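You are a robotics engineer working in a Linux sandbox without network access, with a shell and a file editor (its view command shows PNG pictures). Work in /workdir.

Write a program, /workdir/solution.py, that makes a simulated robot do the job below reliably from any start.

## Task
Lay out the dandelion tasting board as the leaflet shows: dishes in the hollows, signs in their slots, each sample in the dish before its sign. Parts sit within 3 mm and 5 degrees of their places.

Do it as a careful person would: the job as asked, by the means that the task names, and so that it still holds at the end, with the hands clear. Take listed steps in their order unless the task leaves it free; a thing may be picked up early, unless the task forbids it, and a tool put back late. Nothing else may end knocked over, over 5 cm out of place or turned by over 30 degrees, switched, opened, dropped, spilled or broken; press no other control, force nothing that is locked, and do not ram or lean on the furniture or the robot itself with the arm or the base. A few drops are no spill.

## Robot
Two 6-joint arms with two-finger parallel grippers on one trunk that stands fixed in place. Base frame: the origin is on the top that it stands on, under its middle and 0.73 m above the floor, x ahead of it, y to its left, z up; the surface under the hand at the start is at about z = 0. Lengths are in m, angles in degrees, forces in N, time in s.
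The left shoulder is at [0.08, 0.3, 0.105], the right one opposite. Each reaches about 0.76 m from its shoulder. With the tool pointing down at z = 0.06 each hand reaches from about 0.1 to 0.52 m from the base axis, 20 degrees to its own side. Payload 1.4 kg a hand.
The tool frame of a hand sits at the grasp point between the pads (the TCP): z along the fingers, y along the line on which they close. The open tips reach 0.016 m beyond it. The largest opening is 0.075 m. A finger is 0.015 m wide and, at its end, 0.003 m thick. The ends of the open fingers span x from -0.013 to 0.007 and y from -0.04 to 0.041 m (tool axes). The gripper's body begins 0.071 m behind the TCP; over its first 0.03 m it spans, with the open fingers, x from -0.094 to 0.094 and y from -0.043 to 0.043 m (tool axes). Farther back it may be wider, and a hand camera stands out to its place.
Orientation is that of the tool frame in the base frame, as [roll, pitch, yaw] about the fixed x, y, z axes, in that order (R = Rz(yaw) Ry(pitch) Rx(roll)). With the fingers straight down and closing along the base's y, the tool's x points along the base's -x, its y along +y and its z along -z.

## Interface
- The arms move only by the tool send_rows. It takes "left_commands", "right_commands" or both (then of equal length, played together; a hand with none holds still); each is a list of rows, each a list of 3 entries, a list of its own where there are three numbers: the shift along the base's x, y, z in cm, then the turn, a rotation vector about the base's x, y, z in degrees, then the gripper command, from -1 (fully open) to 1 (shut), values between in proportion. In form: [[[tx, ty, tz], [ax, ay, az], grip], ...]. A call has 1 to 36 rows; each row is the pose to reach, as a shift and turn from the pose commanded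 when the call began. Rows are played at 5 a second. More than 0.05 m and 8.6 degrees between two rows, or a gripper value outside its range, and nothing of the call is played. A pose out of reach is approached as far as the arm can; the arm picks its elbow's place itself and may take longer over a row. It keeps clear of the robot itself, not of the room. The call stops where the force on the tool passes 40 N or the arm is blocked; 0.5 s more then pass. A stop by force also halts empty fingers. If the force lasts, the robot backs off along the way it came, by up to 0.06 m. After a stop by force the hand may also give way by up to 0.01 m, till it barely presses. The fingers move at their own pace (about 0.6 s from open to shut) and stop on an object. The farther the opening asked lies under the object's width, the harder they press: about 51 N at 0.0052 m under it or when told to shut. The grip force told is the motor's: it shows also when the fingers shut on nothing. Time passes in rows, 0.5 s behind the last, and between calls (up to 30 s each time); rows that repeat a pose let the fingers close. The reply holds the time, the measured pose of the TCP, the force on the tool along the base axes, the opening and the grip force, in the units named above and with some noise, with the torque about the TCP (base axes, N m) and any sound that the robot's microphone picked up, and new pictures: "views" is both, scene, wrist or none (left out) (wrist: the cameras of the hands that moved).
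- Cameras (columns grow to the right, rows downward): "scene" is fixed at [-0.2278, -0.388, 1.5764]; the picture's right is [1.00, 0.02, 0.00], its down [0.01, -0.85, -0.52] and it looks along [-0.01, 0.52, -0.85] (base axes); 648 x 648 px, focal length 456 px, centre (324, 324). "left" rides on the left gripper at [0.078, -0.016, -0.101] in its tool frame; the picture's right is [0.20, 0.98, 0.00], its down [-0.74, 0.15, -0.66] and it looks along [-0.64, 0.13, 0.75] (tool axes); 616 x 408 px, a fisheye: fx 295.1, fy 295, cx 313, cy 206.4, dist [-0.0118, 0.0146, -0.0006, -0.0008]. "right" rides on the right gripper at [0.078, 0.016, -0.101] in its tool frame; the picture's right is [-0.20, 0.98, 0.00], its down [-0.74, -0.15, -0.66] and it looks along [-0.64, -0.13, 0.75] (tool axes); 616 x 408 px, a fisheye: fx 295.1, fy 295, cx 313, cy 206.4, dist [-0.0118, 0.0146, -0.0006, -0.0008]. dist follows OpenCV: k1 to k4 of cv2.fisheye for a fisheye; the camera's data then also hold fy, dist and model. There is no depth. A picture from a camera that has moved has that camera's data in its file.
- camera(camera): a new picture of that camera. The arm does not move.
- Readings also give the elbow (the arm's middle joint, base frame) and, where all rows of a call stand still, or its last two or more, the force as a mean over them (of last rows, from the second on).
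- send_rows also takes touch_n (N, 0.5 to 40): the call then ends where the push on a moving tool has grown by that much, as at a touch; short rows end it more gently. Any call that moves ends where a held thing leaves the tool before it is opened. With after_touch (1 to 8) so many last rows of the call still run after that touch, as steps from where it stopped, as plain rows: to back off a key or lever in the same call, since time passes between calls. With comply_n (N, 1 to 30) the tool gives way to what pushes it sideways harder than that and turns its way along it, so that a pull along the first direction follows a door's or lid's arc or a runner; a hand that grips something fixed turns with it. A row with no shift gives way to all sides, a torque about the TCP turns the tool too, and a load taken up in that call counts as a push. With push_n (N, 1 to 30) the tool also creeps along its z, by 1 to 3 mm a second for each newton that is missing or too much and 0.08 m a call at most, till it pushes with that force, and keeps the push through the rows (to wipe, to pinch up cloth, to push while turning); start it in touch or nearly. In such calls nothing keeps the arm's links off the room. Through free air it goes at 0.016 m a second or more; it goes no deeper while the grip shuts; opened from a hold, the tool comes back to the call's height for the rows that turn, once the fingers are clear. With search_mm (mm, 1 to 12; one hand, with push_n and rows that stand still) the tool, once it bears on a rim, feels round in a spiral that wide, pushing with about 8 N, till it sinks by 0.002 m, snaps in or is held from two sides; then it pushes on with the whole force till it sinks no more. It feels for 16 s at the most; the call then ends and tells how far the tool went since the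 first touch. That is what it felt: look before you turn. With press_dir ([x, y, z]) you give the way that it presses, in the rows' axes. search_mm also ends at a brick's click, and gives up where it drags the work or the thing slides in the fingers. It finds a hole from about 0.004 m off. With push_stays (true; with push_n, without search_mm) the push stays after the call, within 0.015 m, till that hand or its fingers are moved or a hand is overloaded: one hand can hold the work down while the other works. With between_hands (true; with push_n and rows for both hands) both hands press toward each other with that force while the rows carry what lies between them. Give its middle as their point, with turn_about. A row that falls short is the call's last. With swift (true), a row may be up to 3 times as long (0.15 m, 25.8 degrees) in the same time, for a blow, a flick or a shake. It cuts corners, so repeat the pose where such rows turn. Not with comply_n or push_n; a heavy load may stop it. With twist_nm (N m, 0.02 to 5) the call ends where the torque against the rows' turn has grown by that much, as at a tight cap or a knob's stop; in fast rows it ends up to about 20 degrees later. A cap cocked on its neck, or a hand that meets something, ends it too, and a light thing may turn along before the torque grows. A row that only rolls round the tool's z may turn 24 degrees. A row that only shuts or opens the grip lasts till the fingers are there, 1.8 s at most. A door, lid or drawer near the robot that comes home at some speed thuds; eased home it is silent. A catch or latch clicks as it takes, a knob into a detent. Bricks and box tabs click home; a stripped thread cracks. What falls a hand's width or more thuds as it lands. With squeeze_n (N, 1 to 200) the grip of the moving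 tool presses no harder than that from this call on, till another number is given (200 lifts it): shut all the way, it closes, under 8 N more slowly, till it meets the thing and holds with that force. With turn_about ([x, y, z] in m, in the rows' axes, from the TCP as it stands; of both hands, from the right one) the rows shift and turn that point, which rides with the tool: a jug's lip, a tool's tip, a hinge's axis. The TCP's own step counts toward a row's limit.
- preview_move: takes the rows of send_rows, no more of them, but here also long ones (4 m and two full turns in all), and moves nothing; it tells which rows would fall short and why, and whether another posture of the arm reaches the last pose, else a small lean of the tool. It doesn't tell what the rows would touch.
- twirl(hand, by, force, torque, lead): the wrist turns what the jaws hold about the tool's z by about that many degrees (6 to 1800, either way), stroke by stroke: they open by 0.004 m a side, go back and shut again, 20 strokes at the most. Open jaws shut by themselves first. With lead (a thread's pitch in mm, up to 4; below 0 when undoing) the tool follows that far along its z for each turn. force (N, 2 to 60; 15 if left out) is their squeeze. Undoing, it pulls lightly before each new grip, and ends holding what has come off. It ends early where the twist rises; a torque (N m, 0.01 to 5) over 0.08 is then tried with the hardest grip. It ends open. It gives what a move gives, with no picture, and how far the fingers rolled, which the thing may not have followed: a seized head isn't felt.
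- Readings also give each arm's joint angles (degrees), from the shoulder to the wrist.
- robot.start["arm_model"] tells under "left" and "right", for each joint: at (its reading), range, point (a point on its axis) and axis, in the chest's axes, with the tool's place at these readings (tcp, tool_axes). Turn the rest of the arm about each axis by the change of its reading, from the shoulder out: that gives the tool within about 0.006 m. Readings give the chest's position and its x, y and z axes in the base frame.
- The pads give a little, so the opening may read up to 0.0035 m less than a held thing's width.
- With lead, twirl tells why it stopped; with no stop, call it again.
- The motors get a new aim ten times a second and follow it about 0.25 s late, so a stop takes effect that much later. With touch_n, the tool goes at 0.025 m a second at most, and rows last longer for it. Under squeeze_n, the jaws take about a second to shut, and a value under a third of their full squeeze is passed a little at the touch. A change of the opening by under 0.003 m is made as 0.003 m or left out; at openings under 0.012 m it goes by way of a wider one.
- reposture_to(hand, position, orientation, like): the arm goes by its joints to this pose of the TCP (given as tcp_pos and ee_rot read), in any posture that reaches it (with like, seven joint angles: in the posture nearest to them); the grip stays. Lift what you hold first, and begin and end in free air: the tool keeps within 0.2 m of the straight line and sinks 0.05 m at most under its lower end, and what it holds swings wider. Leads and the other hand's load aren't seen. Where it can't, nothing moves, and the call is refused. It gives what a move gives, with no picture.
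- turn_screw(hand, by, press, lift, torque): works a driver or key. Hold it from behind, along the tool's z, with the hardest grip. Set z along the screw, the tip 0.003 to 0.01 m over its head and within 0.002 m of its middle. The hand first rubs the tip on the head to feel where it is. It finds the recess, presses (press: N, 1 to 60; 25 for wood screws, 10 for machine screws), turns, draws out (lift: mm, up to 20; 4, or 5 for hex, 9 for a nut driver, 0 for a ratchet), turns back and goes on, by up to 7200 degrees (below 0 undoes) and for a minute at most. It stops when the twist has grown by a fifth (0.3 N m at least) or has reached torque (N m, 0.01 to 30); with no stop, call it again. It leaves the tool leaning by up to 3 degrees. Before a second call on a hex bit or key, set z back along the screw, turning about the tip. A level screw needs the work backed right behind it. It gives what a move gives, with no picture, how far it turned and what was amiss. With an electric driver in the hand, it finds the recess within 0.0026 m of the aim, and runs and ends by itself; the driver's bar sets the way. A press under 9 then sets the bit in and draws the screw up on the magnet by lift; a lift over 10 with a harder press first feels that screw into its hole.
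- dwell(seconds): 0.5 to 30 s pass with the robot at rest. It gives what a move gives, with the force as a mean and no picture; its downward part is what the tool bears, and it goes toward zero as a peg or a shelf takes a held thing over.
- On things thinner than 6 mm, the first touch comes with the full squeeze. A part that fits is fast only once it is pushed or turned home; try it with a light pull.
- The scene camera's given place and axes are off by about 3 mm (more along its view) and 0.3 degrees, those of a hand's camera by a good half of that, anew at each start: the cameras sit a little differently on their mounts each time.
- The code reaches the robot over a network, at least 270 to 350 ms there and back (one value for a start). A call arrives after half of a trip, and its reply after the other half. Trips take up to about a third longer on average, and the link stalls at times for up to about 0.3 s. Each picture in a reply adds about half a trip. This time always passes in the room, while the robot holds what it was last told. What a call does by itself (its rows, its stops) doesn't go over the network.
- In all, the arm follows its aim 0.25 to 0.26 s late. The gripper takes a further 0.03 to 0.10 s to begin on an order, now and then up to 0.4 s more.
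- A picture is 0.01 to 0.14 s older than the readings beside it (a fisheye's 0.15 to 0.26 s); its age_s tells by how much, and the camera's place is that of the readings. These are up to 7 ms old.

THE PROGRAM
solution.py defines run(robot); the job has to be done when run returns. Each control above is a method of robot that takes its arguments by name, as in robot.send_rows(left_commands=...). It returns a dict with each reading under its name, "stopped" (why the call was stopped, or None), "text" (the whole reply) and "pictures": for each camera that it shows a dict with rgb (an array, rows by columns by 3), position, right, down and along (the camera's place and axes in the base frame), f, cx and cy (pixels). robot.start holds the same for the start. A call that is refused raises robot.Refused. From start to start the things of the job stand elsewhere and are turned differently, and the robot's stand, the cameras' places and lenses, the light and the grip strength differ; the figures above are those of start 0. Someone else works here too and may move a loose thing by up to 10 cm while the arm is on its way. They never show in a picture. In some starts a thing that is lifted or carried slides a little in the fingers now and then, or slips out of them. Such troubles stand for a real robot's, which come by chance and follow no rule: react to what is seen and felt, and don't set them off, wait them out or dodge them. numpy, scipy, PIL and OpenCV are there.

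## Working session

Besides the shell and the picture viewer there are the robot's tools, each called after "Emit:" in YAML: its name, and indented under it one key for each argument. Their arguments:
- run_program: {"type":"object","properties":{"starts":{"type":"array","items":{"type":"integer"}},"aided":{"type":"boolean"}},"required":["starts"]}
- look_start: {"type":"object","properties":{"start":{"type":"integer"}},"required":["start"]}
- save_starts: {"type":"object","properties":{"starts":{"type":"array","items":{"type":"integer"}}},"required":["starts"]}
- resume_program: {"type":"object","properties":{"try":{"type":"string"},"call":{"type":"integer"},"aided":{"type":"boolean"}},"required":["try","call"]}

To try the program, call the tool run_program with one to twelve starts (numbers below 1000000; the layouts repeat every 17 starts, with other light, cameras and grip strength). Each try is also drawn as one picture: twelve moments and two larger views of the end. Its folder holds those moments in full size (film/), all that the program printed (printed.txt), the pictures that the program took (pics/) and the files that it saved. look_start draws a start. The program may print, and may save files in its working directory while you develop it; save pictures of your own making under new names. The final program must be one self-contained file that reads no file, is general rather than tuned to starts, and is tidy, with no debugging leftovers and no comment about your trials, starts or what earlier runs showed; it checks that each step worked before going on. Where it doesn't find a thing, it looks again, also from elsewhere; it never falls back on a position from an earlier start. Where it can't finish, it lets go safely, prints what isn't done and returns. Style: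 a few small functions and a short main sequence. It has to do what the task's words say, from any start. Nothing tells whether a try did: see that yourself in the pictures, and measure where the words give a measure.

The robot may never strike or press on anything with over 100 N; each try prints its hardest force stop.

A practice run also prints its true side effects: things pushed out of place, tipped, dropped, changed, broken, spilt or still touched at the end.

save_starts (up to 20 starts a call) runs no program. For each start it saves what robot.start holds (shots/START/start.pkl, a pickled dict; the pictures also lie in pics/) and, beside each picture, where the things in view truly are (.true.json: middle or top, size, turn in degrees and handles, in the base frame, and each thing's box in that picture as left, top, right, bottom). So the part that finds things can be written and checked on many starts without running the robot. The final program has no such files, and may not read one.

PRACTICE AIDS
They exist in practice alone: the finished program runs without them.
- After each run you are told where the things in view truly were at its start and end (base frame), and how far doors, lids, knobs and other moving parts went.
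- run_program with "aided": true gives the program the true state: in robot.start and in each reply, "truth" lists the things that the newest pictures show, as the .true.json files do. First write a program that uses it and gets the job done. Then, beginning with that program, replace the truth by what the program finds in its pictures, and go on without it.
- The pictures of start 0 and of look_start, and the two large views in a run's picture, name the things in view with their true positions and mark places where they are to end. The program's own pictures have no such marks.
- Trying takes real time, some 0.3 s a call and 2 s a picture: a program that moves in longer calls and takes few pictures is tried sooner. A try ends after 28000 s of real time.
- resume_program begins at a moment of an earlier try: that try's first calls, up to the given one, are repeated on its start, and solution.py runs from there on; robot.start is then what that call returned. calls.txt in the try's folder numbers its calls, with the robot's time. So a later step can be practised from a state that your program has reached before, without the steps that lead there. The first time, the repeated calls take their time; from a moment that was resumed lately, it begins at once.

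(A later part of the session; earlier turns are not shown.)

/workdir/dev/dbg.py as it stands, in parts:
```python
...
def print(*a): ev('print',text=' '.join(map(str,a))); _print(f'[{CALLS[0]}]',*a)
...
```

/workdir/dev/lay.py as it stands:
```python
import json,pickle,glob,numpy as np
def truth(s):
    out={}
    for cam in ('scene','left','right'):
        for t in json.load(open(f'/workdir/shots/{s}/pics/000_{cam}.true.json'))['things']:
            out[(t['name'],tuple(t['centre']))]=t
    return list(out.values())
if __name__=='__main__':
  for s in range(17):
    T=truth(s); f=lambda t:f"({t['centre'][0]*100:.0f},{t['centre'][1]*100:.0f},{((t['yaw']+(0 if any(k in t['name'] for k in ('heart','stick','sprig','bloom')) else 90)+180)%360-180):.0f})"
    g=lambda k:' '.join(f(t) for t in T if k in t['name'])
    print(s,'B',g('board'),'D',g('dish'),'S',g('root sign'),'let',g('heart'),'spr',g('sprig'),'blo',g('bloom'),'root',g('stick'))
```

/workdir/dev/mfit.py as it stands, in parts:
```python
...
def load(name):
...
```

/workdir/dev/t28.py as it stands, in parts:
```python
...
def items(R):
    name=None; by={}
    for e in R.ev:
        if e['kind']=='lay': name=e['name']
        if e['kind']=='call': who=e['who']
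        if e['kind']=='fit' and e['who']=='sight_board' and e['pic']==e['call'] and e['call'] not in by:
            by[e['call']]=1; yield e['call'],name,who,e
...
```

```bash
cd /workdir/dev; cat p5.py; cat dbg.py; cat t53.py
```

```text
# ---------------------------------------------------------------- moving things

NUDGES = [(0, 0), (1.5, 0), (-1.5, 0), (0, 1.5), (0, -1.5), (3, 0), (-3, 0)]  # mm, to feel for a hole


def grasp_frame(bench, part):
    """The frame to grasp a part by: in a dish the fingers have room only along its walls."""
    dish = bench.dish_under(part, part.pose)
    if dish is None or part.name == 'bloom':
        return part.pose
    local = inv(dish.pose) @ part.pose
    return dish.pose @ placed(local[0, 3], 0, local[2, 3] + 2.5 * MM, 180 * round(heading(local) / 180))


def take_hold(bench, part, grasp):
    """Close in on a part, looking again on the way down, and grip it."""
    arm, guess = bench.arm, part.pose

    def look_again(picture):
        seen = bench.refit(part, picture, guess, 2)
        if seen.support < 0.55 or apart(seen.pose, guess)[0] > 0.012:
            raise Trouble(f'the {part.name} is no longer where it was')
        part.pose = seen.pose
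        return grasp_frame(bench, part) @ grasp.tool

    arm.gap = grasp.gap
    part.tried.append(grasp.tilt)
    tool = look_again(bench.go(above(arm, grasp_frame(bench, part) @ grasp.tool, 0.06)))
    tool = look_again(arm.settle(shift(z=CLEAR) @ tool, 1))
    for learn, lag in ((0.6, 8), (0.3, 6), (0, 5)):
        tool = look_again(arm.settle(tool, learn))
        if arm.held_up() > lag * MM:
            raise Trouble(f'the fingers do not get down beside the {part.name}')
        if apart(arm.pose(), tool)[0] < 2 * MM:
            break
    arm.grip(0, part.kind.squeeze)
    picture = arm.look()
    if part in bench.samples:
        part.pose = bench.refit(part, picture, part.pose).pose
    bench.load, bench.held, bench.source, bench.taken_at = part, inv(arm.pose()) @ part.pose, part.pose, arm.pose()
    if not holds(bench):
        raise Trouble(f'the {part.name} is not between the fingers')
    if part not in bench.samples:  # the pads square a part that has flat sides
        across = bench.held[:3, 1] * np.sign(bench.held[1, 1])
        bench.held = to_pose([0, 0, 0, *np.cross(across, (0, 1, 0))]) @ bench.held


def holds(bench):
    width = bench.load.kind.width if bench.load else np.inf
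    return bench.arm.gap == 0 and 0.6 * width < bench.arm.opening() < width + 6 * MM


def sight_load(bench, picture):
    """The pose of the held part in the tool's frame, for it may slide in the fingers."""
    part, tool = bench.load, bench.arm.pose()
    if not holds(bench):
        raise Trouble(f'the {part.name} has left the fingers')

    def slid(down, pitch):
        held = shift(z=0.01 + down) @ turn(1, rad(pitch)) @ shift(z=-0.01) @ bench.held
        return fit([picture], part.shape, tool @ held, (2.5, 1.5, 2.5, 1, 2.5, 1.5), bench.others(part),
                   pivot=apply(inv(held), (0, 0, 0.01)))

    seen = slid(0, 0)
    if seen.support < 0.65:
        best = max((slid(down, pitch) for down in (0, 5 * MM) for pitch in (-30, -15, 0, 15, 30)),
                   key=lambda other: other.support)
        if best.support > seen.support + 0.2:
            seen, bench.held = best, inv(tool) @ best.pose
    if seen.support < 0.45:
        raise Trouble(f'the {part.name} has shifted in the fingers')
    part.pose = seen.pose
    return inv(tool) @ seen.pose


def rise(arm, height):
    """Go straight up out of whatever the hand is in, then on to a height above where it was."""
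    start = arm.pose_at(arm.aim)
    if arm.reaches(shift(z=CLEAR) @ start):
        arm.slide(shift(z=CLEAR) @ start)
    arm.slide(above(arm, start, height), 0.02)


def carry_to(bench, goal):
    """Lift the held part and lower it to a goal, steering by what the camera sees."""
    arm, part = bench.arm, bench.load
    spin = inv(bench.board.pose @ part.place) @ goal
    home = norm(spin[:3, 3]) < 0.1 * MM
    spin = shift(*MM * np.array(SEEMS_HELD.get(part.name, (0, 0)))) @ spin

    def aim(picture):
        held = sight_load(bench, picture)
        return (bench.sight_place(part, picture) @ spin if home else goal) @ inv(held)

    def hover(tool, height, offset):
        for learn in (0.6, 0.5, 0.4, 0.4):
            tool = aim(arm.settle(offset @ shift(z=height) @ tool, learn))
            if arm.held_up() > 5 * MM:
                raise Trouble(f'something is in the way of the {part.name}')
            if norm((arm.pose() - offset @ tool)[:2, 3]) < 0.9 * MM:
                break
        return tool

    def sinks(nudge, tool):
        offset = shift(*MM * np.array(nudge))
        tool = hover(tool, part.kind.depth + 3 * MM, offset)
        arm.settle(offset @ shift(z=-3 * MM) @ tool, 0)
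        return (arm.pose() - tool)[2, 3] < 0.55 * part.kind.depth

    rise(arm, 0.08 if part in bench.signs else 0.065)
    tool = aim(bench.go(above(arm, goal @ inv(bench.held), 0.07 if part in bench.signs else 0.05)))
    tool = aim(arm.settle(shift(z=part.kind.depth + 0.01) @ tool, 1))
    if home and part in bench.samples:
        tool = hover(tool, part.kind.depth + 3 * MM, np.eye(4))
        hover(tool, (4 if part.name == 'lettuce' else 1) * MM, np.eye(4))
    elif not home and not bench.in_holder(part, goal):
        arm.settle(tool, 0)
    elif not any(sinks(nudge, tool) for nudge in NUDGES):
        raise Trouble(f'the {part.name} does not go in')
    part.pose = bench.board.pose @ part.place if home else goal


def let_go(bench):
    """Open the fingers a little and rise; where a dish's walls stop them, try again higher up."""
    arm, part = bench.arm, bench.load
    tight = part and bench.dish_under(part, part.pose)
    for _ in range(4 if part else 0):
        gap = min(arm.opening() + (3 if tight else 6) * MM, WIDEST)
        arm.grip(gap)
        if not tight or arm.opening() > gap - 0.6 * MM:
            break
        arm.grip(0, part.kind.squeeze)
        arm.settle(shift(z=2.5 * MM) @ arm.pose_at(arm.aim), 0)
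    bench.load = None
    rise(arm, 0.065)


def holder_goal(bench, signs, home):
    """The free pose, a few centimetres from home at most, in which the holder's signs are best reached."""
    holder = bench.holder
    wrists = [inv(holder.pose) @ shift(z=CLEAR) @ sign.pose @ grasps_of(sign)[0].tool @ shift(*-HAND) for sign in signs]

    def is_free(goal):
        ways = [apply(between(holder.pose, goal, share), footprint(HOLDER)) for share in (0.5, 1)]
        return clearance(np.vstack(ways), [thing for thing in bench.others(holder) if thing not in signs]) > 8 * MM

    goals = [home @ placed(x, y, 0, yaw) for yaw in range(-20, 21, 5)
             for x, y, _ in grid(range(-36, 37, 6), range(-36, 37, 6), [0]) if np.hypot(x, y) < 0.037]
    goals.sort(key=lambda goal: max(norm((goal @ wrist)[:3, 3] - BASE) for wrist in wrists))
    return next(filter(is_free, goals), home)


def draw_holder(bench, home):
    """If some sign is hard to reach, draw the holder a little closer by its nearest sign."""
    arm, holder = bench.arm, bench.holder
    signs = [sign for sign in bench.signs if bench.in_holder(sign, sign.pose)]
    if all(any(arm.reaches(shift(z=CLEAR) @ inward(sign.pose @ grasp.tool, -4 * MM))
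               for grasp in grasps_of(sign).values() if grasp.tilt < 35) for sign in signs):
        return True
    sign = min(signs, key=lambda sign: norm(sign.pose[:2, 3] - BASE[:2]))
    bench.find(sign)
    picks = usable(arm, sign.kind, sign.pose, grasps_of(sign), bench.obstacles(sign))
    if not picks:
        raise Trouble('the signs are out of reach')
    goal = holder_goal(bench, signs, home)
    take_hold(bench, sign, grasps_of(sign)[pairs(picks, picks)[0][1]])
    start = arm.pose()
    try:
        for _ in range(2):
            arm.settle(goal @ inv(holder.pose) @ start, 0, 0.004)
        arm.settle(level(arm.pose() @ inv(start)) @ start, 0)
    finally:
        bench.follow(holder, level(arm.pose() @ inv(start) @ holder.pose))
        sign.pose = arm.pose() @ bench.held
        let_go(bench)
    sign.tried.pop()
    return True


def move(bench, part):
    """Take a part to its place, or to a spot from which the next grasp can."""
    start, place = grasp_frame(bench, part), bench.board.pose @ part.place
    if part in bench.samples and not bench.dish_under(part, place):
        raise Trouble(f'there is no dish for the {part.name}')
    grasp, frame, goal = plan(bench.arm, part, start, place, bench.obstacles(part))
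    part.pose = part.pose @ inv(start) @ frame
    take_hold(bench, part, grasp)
    carry_to(bench, goal)
    let_go(bench)
    part.tried.pop()


def put_back(bench, by_sight):
    """Take the load back to where it came from."""
    arm, tool = bench.arm, bench.taken_at
    if by_sight:
        return carry_to(bench, bench.source)
    rise(arm, 0.065)
    bench.go(above(arm, tool, 0.06))
    arm.settle(shift(z=CLEAR) @ tool, 1)
    arm.settle(shift(z=2 * MM) @ tool, 0)
    bench.load.pose = bench.source


def recover(bench, trouble):
    """Put back what the hand still holds, and bring the hand up."""
    print('Trying again:', trouble)
    part = bench.load
    for by_sight in (True, False):
        with contextlib.suppress(Trouble):
            if holds(bench):
                put_back(bench, by_sight)
            break
    if part and not holds(bench):
        below = bench.arm.pose() @ bench.held
        part.pose = level(below, part.place[2, 3] if bench.board.covers(below) else part.kind.rest)
    with contextlib.suppress(Trouble):
        let_go(bench)


def attempt(bench, step, *args):
    """Take a step and give its result; after a trouble, recover and give None."""
    try:
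        return step(*args)
    except Trouble as trouble:
        recover(bench, trouble)


def lay(bench, part, moves):
    """Move a part, at most so many times, until a look shows it in its place. Tells if it does."""
    for left in range(moves, -1, -1):
        done = attempt(bench, bench.in_place, part, 2.2 if left > 4 else 2.7)
        if done or part.pose is None:
            return done
        if left and done is not None:
            attempt(bench, move, bench, part)
    return False


def run(robot):
    bench = Bench(Arm(robot))
    if not any(attempt(bench, bench.survey, twist) for twist in (0, 12, -6)):
        print('Nothing is laid out: the board or a sign is not to be found.')
        return
    for dish in bench.dishes:
        lay(bench, dish, 7)
    home = bench.holder.pose
    any(attempt(bench, draw_holder, bench, home) for _ in range(4))
    for part in bench.signs + bench.samples:
        lay(bench, part, 7)
    undone = [part.name for part in bench.parts if not lay(bench, part, 2)]
    attempt(bench, bench.go, shift(BASE[0] + 0.2, BASE[1], 0.2) @ pointing(20))
    print('Not in its place: ' + ', '.join(undone) if undone else 'The board is laid out.')


# ================= development harness (not part of the final program)
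import pickle, sys, time, traceback
EV=[]; CALLS=[0]; TR={}; SH={id(BOARD):'board',id(DISH):'dish',id(FINGERS):'fingers',**{id(v):k+' sign' for k,v in SIGNS.items()},**{id(v):k for k,v in SAMPLES.items()}}
TN={'tasting board':'board','tasting dish':'dish','root sign':'root sign','flower sign':'bloom sign','leaf sign':'sprig sign','lettuce sign':'lettuce sign','lettuce heart':'lettuce','root stick':'root','dandelion leaf sprig':'sprig','dandelion bloom':'bloom'}
def ev(kind,**k): EV.append(dict(kind=kind,call=CALLS[0],**k))
class Spy:
    def __init__(s,r): s.r=r; s.start=r.start; s.Refused=r.Refused
    def __getattr__(s,n):
        def call(**k):
            r=getattr(s.r,n)(**k); CALLS[0]+=1
            ev('call',pic='left' in (r.get('pictures') or {}),reply={a:b for a,b in r.items() if a not in('pictures','truth')},n=len(k.get('left_commands',())),who=[f.name for f in traceback.extract_stack(limit=7)[:-1]])
            return r
        return call
_pi=Picture.__init__
def _pinit(s,arm):
    _pi(s,arm); s.id=CALLS[0]; ev('pic',view={**s.view,'rgb':None},n=CALLS[0]-(RESUME[1] if RESUME else 0),q=s.joints,opening=arm.opening(),truth=arm.reply.get('truth'))
Picture.__init__=_pinit
_fit=fit
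def fit(picture,shape,pose,spread,others=(),*a,**k):
    f=_fit(picture,shape,pose,spread,others,*a,**k)
    ev('fit',pic=max(p.id for p in picture),npics=len(picture),shape=SH.get(id(shape)),start=pose,pose=f.pose,support=f.support,count=f.count,spread=spread,args=a,kw=k,others=[(SH.get(id(o.shape),o.name),o.pose) for o in others],who=sys._getframe(1).f_code.co_name)
    return f
_reach=Arm.settle
def _r(s,goal,*a,**k):
    out=_reach(s,goal,*a,**k); ev('reach',miss=(s.pose()-goal)[:3,3],goal=goal,who=sys._getframe(1).f_code.co_name,sag=s.sag); return out
Arm.settle=_r
_print=print
def print(*a): ev('print',text=' '.join(map(str,a))); _print(f'[{CALLS[0]}]',*a)
BENCH=[]; _bi=Bench.__init__
def _binit(s,arm): _bi(s,arm); BENCH.append(s)
Bench.__init__=_binit
def snapshot(b): return dict(errors=b.arm.errors,first=b.arm.first_joints,mount=b.arm.given_mount,board=b.board.pose,holder=b.holder.pose,parts=[p.pose for p in b.parts],signs=[p.name for p in b.signs],arm={k:getattr(b.arm,k) for k in ('aim','sent','sag','gap','slack','squeeze')})
_lay=lay
def lay(b,part,*a):
    ev('lay',name=part.name,state=snapshot(b))
    if ONLY and not ONLY(b,part): return True
    return _lay(b,part,*a)
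def report(truth):
    T=[(TN[t['name']],t) for t in truth if t['name'] in TN]; b=[t for n,t in T if n=='board'][0]; B=placed(*b['centre'][:2],0,b['yaw']+90); o=[]
    for n,t in sorted(T,key=lambda a:(a[0]!='dish','sign' not in a[0],a[1]['centre'][1])):
        if n=='board': continue
        p=apply(inv(B),t['centre'])*1000; y=min(ROWS.values(),key=lambda y:abs(y*1000-p[1])) if n=='dish' else ROWS[n.split()[0]]
        a=t['yaw']-b['yaw']-(90 if n in SAMPLES else 0); per=180 if n=='dish' else 360
        d=p[:2]-[1000*(SLOT_X if 'sign' in n else HOLLOW_X),y*1000]
        o.append(f"{n[:3]}{'S' if 'sign' in n else ''}"+('--' if norm(d)>60 else f"({d[0]:.1f},{d[1]:.1f},z{t['foot_top_z'][0]*1000:.0f},{(a+per/2)%per-per/2:.0f}d,t{t['tilt']})"))
    _print(' '.join(o))
ONLY=None; RESUME=None; DROP=(); PLAN={}
_play=Arm.play
def play(s,path,view=False):
    b=BENCH[0] if BENCH else None; who=[f.name for f in traceback.extract_stack(limit=8)]
    if b and b.load and b.load.name in PLAN and 'carry_to' in who and PLAN[b.load.name][0] in who:
        f=PLAN.pop(b.load.name)[1]; rest=path[:-8] if view else path; k=int(f*(len(rest)-1))
        if k>30: _play(s,rest[:k-20]); rest=rest[k-20:]; k=20
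        rows=s.rows([q+s.sag for q in (rest+rest[-1:]*4)[:k+4]]); g=max(-1,1-2*(s.opening()+.008)/WIDEST)
        for r in rows[k:k+3]: r[2]=g
        s.reply=s.robot.send_rows(left_commands=rows,views='none',squeeze_n=s.squeeze); s.sent=(rest+rest[-1:]*4)[k+3]+s.sag; s.aim=s.sent-s.sag
        _play(s,[s.aim]*5)
        raise Trouble('INJECTED drop of '+b.load.name)
    return _play(s,path,view)
Arm.play=play
_run=run
def run(robot):
    spy=Spy(robot); t0=time.process_time()
    rng=np.random.default_rng(int(robot.start['pictures']['left']['rgb'].sum()))
    for kind in DROP:
        name=list(ROWS)[rng.integers(4)]; PLAN[{'dish':'dish for the %s','sign':'%s sign','sample':'%s'}[kind]%name]=('rise',rng.uniform(.6,1)) if rng.random()<.15 else ('travel',rng.uniform(.1,.95))
    if RESUME:
        old=pickle.load(open(f'/workdir/runs/{RESUME[0]}/ev.pkl','rb'))['ev']; st=[e for e in old if e['kind']=='lay' and e['call']==RESUME[1]][0]['state']; CALLS[0]=RESUME[1]
        def survey(b,twist):
            a=b.arm; a.first_joints,a.given_mount=st['first'],st['mount']; a.__dict__.update(st['arm']); a.set_errors(st['errors']); b.board.pose=st['board']; b.holder.pose=st['holder']; b.signs.sort(key=lambda s:st['signs'].index(s.name))
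            for p,q in zip(b.parts,st['parts']): p.pose=q
            return True
        Bench.survey=survey
    try: _run(spy)
    except Exception: _print(traceback.format_exc()[-900:])
    r=robot.send_rows(right_commands=[[[0,0,0],[0,0,0],-1]],views='both')
    for e in EV:
        for t in e.get('truth') or ():
            if t['name']!='tasting dish': TR[t['name']]=t
    if 'truth' in r:
        names={t['name'] for t in r['truth']}; report(list(r['truth'])+[t for n,t in TR.items() if n not in names])
    pickle.dump(dict(ev=EV,state=snapshot(BENCH[0]),end=r.get('truth')),open('ev.pkl','wb'))
    _print('calls',CALLS[0],'pics',sum(e['kind']=='pic' for e in EV),'cpu %.0f'%(time.process_time()-t0))
exec(open('/workdir/dev/t52.py').read().split("if __name__")[0])
def tumble(pictures, shape, pose, turns, N=3000, rounds=12, keep=150, decay=0.8):
    middle = shape.inside.mean(0)
    probes = np.r_[shape.inside,shape.outside] - middle
    weights = np.r_[np.full(len(shape.inside), 1 / len(shape.inside)), np.full(len(shape.outside), -1 / len(shape.outside))]
    spread, random, best = np.r_[0.012, 0.012, 0.012, rad(turns)], np.random.default_rng(0), np.zeros((1, 6))
    for scale in decay**np.arange(rounds):
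        trials = random.choice(best, N) + scale * spread * random.normal(size=(N, 6))
        points = probes @ Rotation.from_rotvec(-trials[:, 3:]).as_matrix() + trials[:, None, :3] + middle
        score = 0
        for picture in pictures:
            pixels = picture.pixels(apply(inv(picture.camera()) @ pose, points))
            score += read(picture.free * (picture.feature(shape.colour) - 0.5), pixels)@weights
        best = trials[np.argsort(-score)[:keep]]
    return score.max()/len(pictures), [pose @ shift(*middle) @ to_pose(b) @ shift(*-middle) for b in best[:60:6]]
if __name__=='__main__':
  ims=[]
  for n,name,after in (('021_start149','lettuce sign',190),('021_start136','sprig sign',248),('021_start139','bloom sign',183),('021_start139','bloom sign',370),('021_start143','sprig sign',211),('021_start149','root',404),('021_start139','lettuce',306)):
    R=Run(n); S=[s for s in sweeps(R) if s[0]>=after][:2]
    for s in S:
        P=[R.pic(c) for c in s]; sh=SHP[name]; t=[t for t in (R.truth(c,name,np.eye(4)) for c in s) if t][0]; t0=time.time()
        seed=Shape(sh.colour,[sh.corners],ring(4,4,50),ring(45,45,50,44)) if 'sign' in name else sh
        st=[e['state'] for e in R.ev if e['kind']=='lay' and e['call']>s[0]][0]; oth=[Thing('b',BOARD,st['board']),Thing('h',HOLDER,st['holder'])]+[Thing('d',DISH,p) for p in st['parts'][:4]]
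        pose=min((p for _,p in search(P,seed,-0.03 if 'sign' in name else 0.02,MIDDLE,EVERYWHERE,3)),key=lambda p:norm(p[:2,3]-t['centre'][:2]))
        Q=near(P,pose,3); q,Ts=tumble(Q,sh,pose,(70,70,70) if 'sign' in name else (0,12,8))
        fs=[fit(Q,sh,T,(8,8,8,15 if 'sign' in name else 1,15,15),oth,(12,12,8,8,5,3,2),sh.inside.mean(0)) for T in Ts]; f=max(fs,key=lambda f:f.support)
        print(n[-3:],name,s[0],'true',t['centre'],t['yaw'],t['tilt'],'%.0fs %.2f'%(time.time()-t0,q),np.array([f.support for f in fs]))
        for X in (Ts[0],f.pose): print('     ',(apply(X,(0,0,sh.high[2]/2))-t['centre'])*1000,'tilt %.0f'%np.degrees(np.arccos(X[2,2])),end='')
        print()
        if s is S[0]: ims+=[overlay(p,[(sh,Ts[0],(0,255,255)),(sh,f.pose,(255,0,255))],2,(220,200)) for p in Q]
  sheet(ims,6)
```

```bash
cd /workdir/dev; cat t52.py | head -30; cat evl.py; cat t24.py; cat > t54.py <<'E'
import pickle,glob,numpy as np,collections
S=collections.defaultdict(list)
for f in sorted(glob.glob('/workdir/runs/02[01]*/ev.pkl')):
    ev=pickle.load(open(f,'rb'))['ev']; who=None; first=False
    for e in ev:
        if e['kind']=='call' and e['pic']: who=e['who']; first=True
        if e['kind']=='fit' and first and 'find' in who and 'sweep' not in who:
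            first=False; S[e['shape'].split()[-1]].append((round(e['support'],2),f.split('/')[-2][:3]+f.split('/')[-2][-3:],e['call']))
for k,v in S.items():
    s=np.array([a[0] for a in v]); print(k,len(v),np.percentile(s,[5,10,25,50]),[a for a in sorted(v) if 0.5<a[0]<0.84])
E
python3 t54.py
```

```text
exec(open('/workdir/dev/evl.py').read())
def tumble(pictures, shape, pose, turns, probes, N=3000, rounds=14, keep=100, decay=0.78):
    middle = shape.corners.mean(0)
    probes = probes - middle
    spread, random, best = np.r_[0.015, 0.015, 0.015, rad(turns)], np.random.default_rng(0), np.zeros((1, 6))
    for scale in decay**np.arange(rounds):
        trials = random.choice(best, N) + scale * spread * random.normal(size=(N, 6))
        points = probes @ Rotation.from_rotvec(-trials[:, 3:]).as_matrix() + trials[:, None, :3] + middle
        score = 0
        for picture in pictures:
            pixels = picture.pixels(apply(inv(picture.camera()) @ pose, points))
            score += read(picture.free * (picture.feature(shape.colour) - 0.5), pixels).mean(1)
        best = trials[np.argsort(-score)[:keep]]
    return score.max()/len(pictures), pose @ shift(*middle) @ to_pose(best[0]) @ shift(*-middle)
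def near(pictures, pose,n):
    def distance(picture):
        local = apply(inv(picture.camera()) @ pose, grid((-25, 25), (-25, 25), [25]))
        return norm(local[0]) / (read(picture.free, picture.pixels(local)[None]).mean() + 0.01)
    return sorted(pictures, key=distance)[:n]
def sweeps(R):
    who={e['call']:e['who'] for e in R.ev if e['kind']=='call'}; S=[]; prev=False
    for c in R.pics:
        s='sweep' in who[c] or c<=12
        if s and (not prev or len(S[-1])==12): S.append([])
        if s: S[-1].append(c)
        prev=s
    return S
def probes_of(shape,k=0.85):
    if shape is DISH: return shape.inside[::2]
    P=np.vstack([k*p.points+(1-k)*p.points.mean(0) for p in shape.parts])
exec(open('/workdir/dev/ev.py').read().replace("__name__=='__main__'","0"))
exec(open('/workdir/dev/off.py').read())
import lay as L
D0=pickle.load(open('ds0.pkl','rb')); D0={k:D0[k] for k in ('first','mount','errors')}
def bench_for(s):
    a=A(D0,False); a.allows=lambda *k:True; b=Bench(a); T=true_things(dict(truth=L.truth(s)))
    b.board.pose=[t for t in T if t.shape is BOARD][0].pose
    for p in b.parts:
        c=[t for t in T if t.shape is p.shape]
        if c: p.pose=c[0].pose; T.remove(c[0])
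    b.holder.pose=level(np.mean([s.pose for s in b.signs],0)); b.signs.sort(key=lambda sign: apply(inv(b.holder.pose), sign.pose[:3, 3])[0])
    return b
def desc(g): return f"{np.degrees(np.arctan2(g.tool[0,2],-g.tool[2,2])):.0f}"+(f"L{np.degrees(np.arcsin(g.tool[1,2])):.0f}" if abs(g.tool[1,2])>.01 else '')+f"c{g.cost:.0f}"
def do(b,p):
    o=[]
    for k in range(3):
        try: g,fr,goal=plan(b.arm,p,p.pose,b.board.pose@p.place,b.obstacles(p))
        except Trouble as e: o.append(p.name[:3]+'FAIL'); p.pose=b.board.pose@p.place; break
        final=b.board.covers(goal)
        o.append(p.name[:1]+desc(g)+('' if final else f'>({goal[0,3]:.2f},{goal[1,3]:.2f},{heading(goal):.0f})')); p.pose=goal
        if final: break
    return o
if __name__=='__main__':
  for s in range(17):
    b=bench_for(s); t0=time.time(); b.dishes.sort(key=lambda d:norm(d.pose[:2,3]-BASE[:2]))
    for d,y in zip(b.dishes,ROWS.values()): d.place=shift(HOLLOW_X,y,HOLLOW_FLOOR)
    G=[]; b.find=lambda p:None
    def take_hold(b,sign,g): G.append('DRAW '+sign.name[:3]+desc(g)); b.held=inv(g.tool); b.arm.P=sign.pose@g.tool; b.arm.pose=lambda:b.arm.P; b.arm.settle=lambda P,*a:setattr(b.arm,'P',P); sign.tried.append(0)
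    def let_go(b): pass
    D=[x for p in b.dishes for x in do(b,p)]; draw_holder(b,b.holder.pose)
    print(s,*D,*G,' '.join(x for p in b.signs+b.samples if p.pose is not None for x in do(b,p)),f'{time.time()-t0:.0f}s')
dish 238 [0.88 0.96 1.   1.  ] [(np.float64(0.75), '020130', 79), (np.float64(0.83), '021149', 113)]
sign 221 [0.86 0.9  0.94 0.97] [(np.float64(0.79), '020131', 238), (np.float64(0.81), '020122', 272), (np.float64(0.83), '021152', 192)]
sprig 70 [0.8345 0.87   0.94   0.97  ] [(np.float64(0.55), '021138', 255), (np.float64(0.7), '021138', 278), (np.float64(0.83), '021138', 309)]
lettuce 60 [0.5895 0.609  0.9275 0.975 ] [(np.float64(0.58), '021139', 334), (np.float64(0.59), '021139', 321), (np.float64(0.59), '021139', 437), (np.float64(0.6), '021139', 424), (np.float64(0.61), '021139', 308), (np.float64(0.64), '021139', 288), (np.float64(0.79), '020124', 254), (np.float64(0.81), '020124', 306), (np.float64(0.82), '020130', 255)]
root 68 [0.69  0.714 0.845 0.94 ] [(np.float64(0.68), '021149', 509), (np.float64(0.69), '021149', 437), (np.float64(0.69), '021149', 501), (np.float64(0.7), '021142', 283), (np.float64(0.7), '021149', 445), (np.float64(0.72), '021149', 386), (np.float64(0.76), '021149', 351), (np.float64(0.76), '021149', 359), (np.float64(0.76), '021149', 519), (np.float64(0.78), '021142', 292), (np.float64(0.78), '021149', 341), (np.float64(0.79), '020132', 295), (np.float64(0.81), '021149', 325), (np.float64(0.83), '020130', 256), (np.float64(0.83), '021136', 335)]
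bloom 54 [0.9465 0.95   0.97   1.    ] []
```

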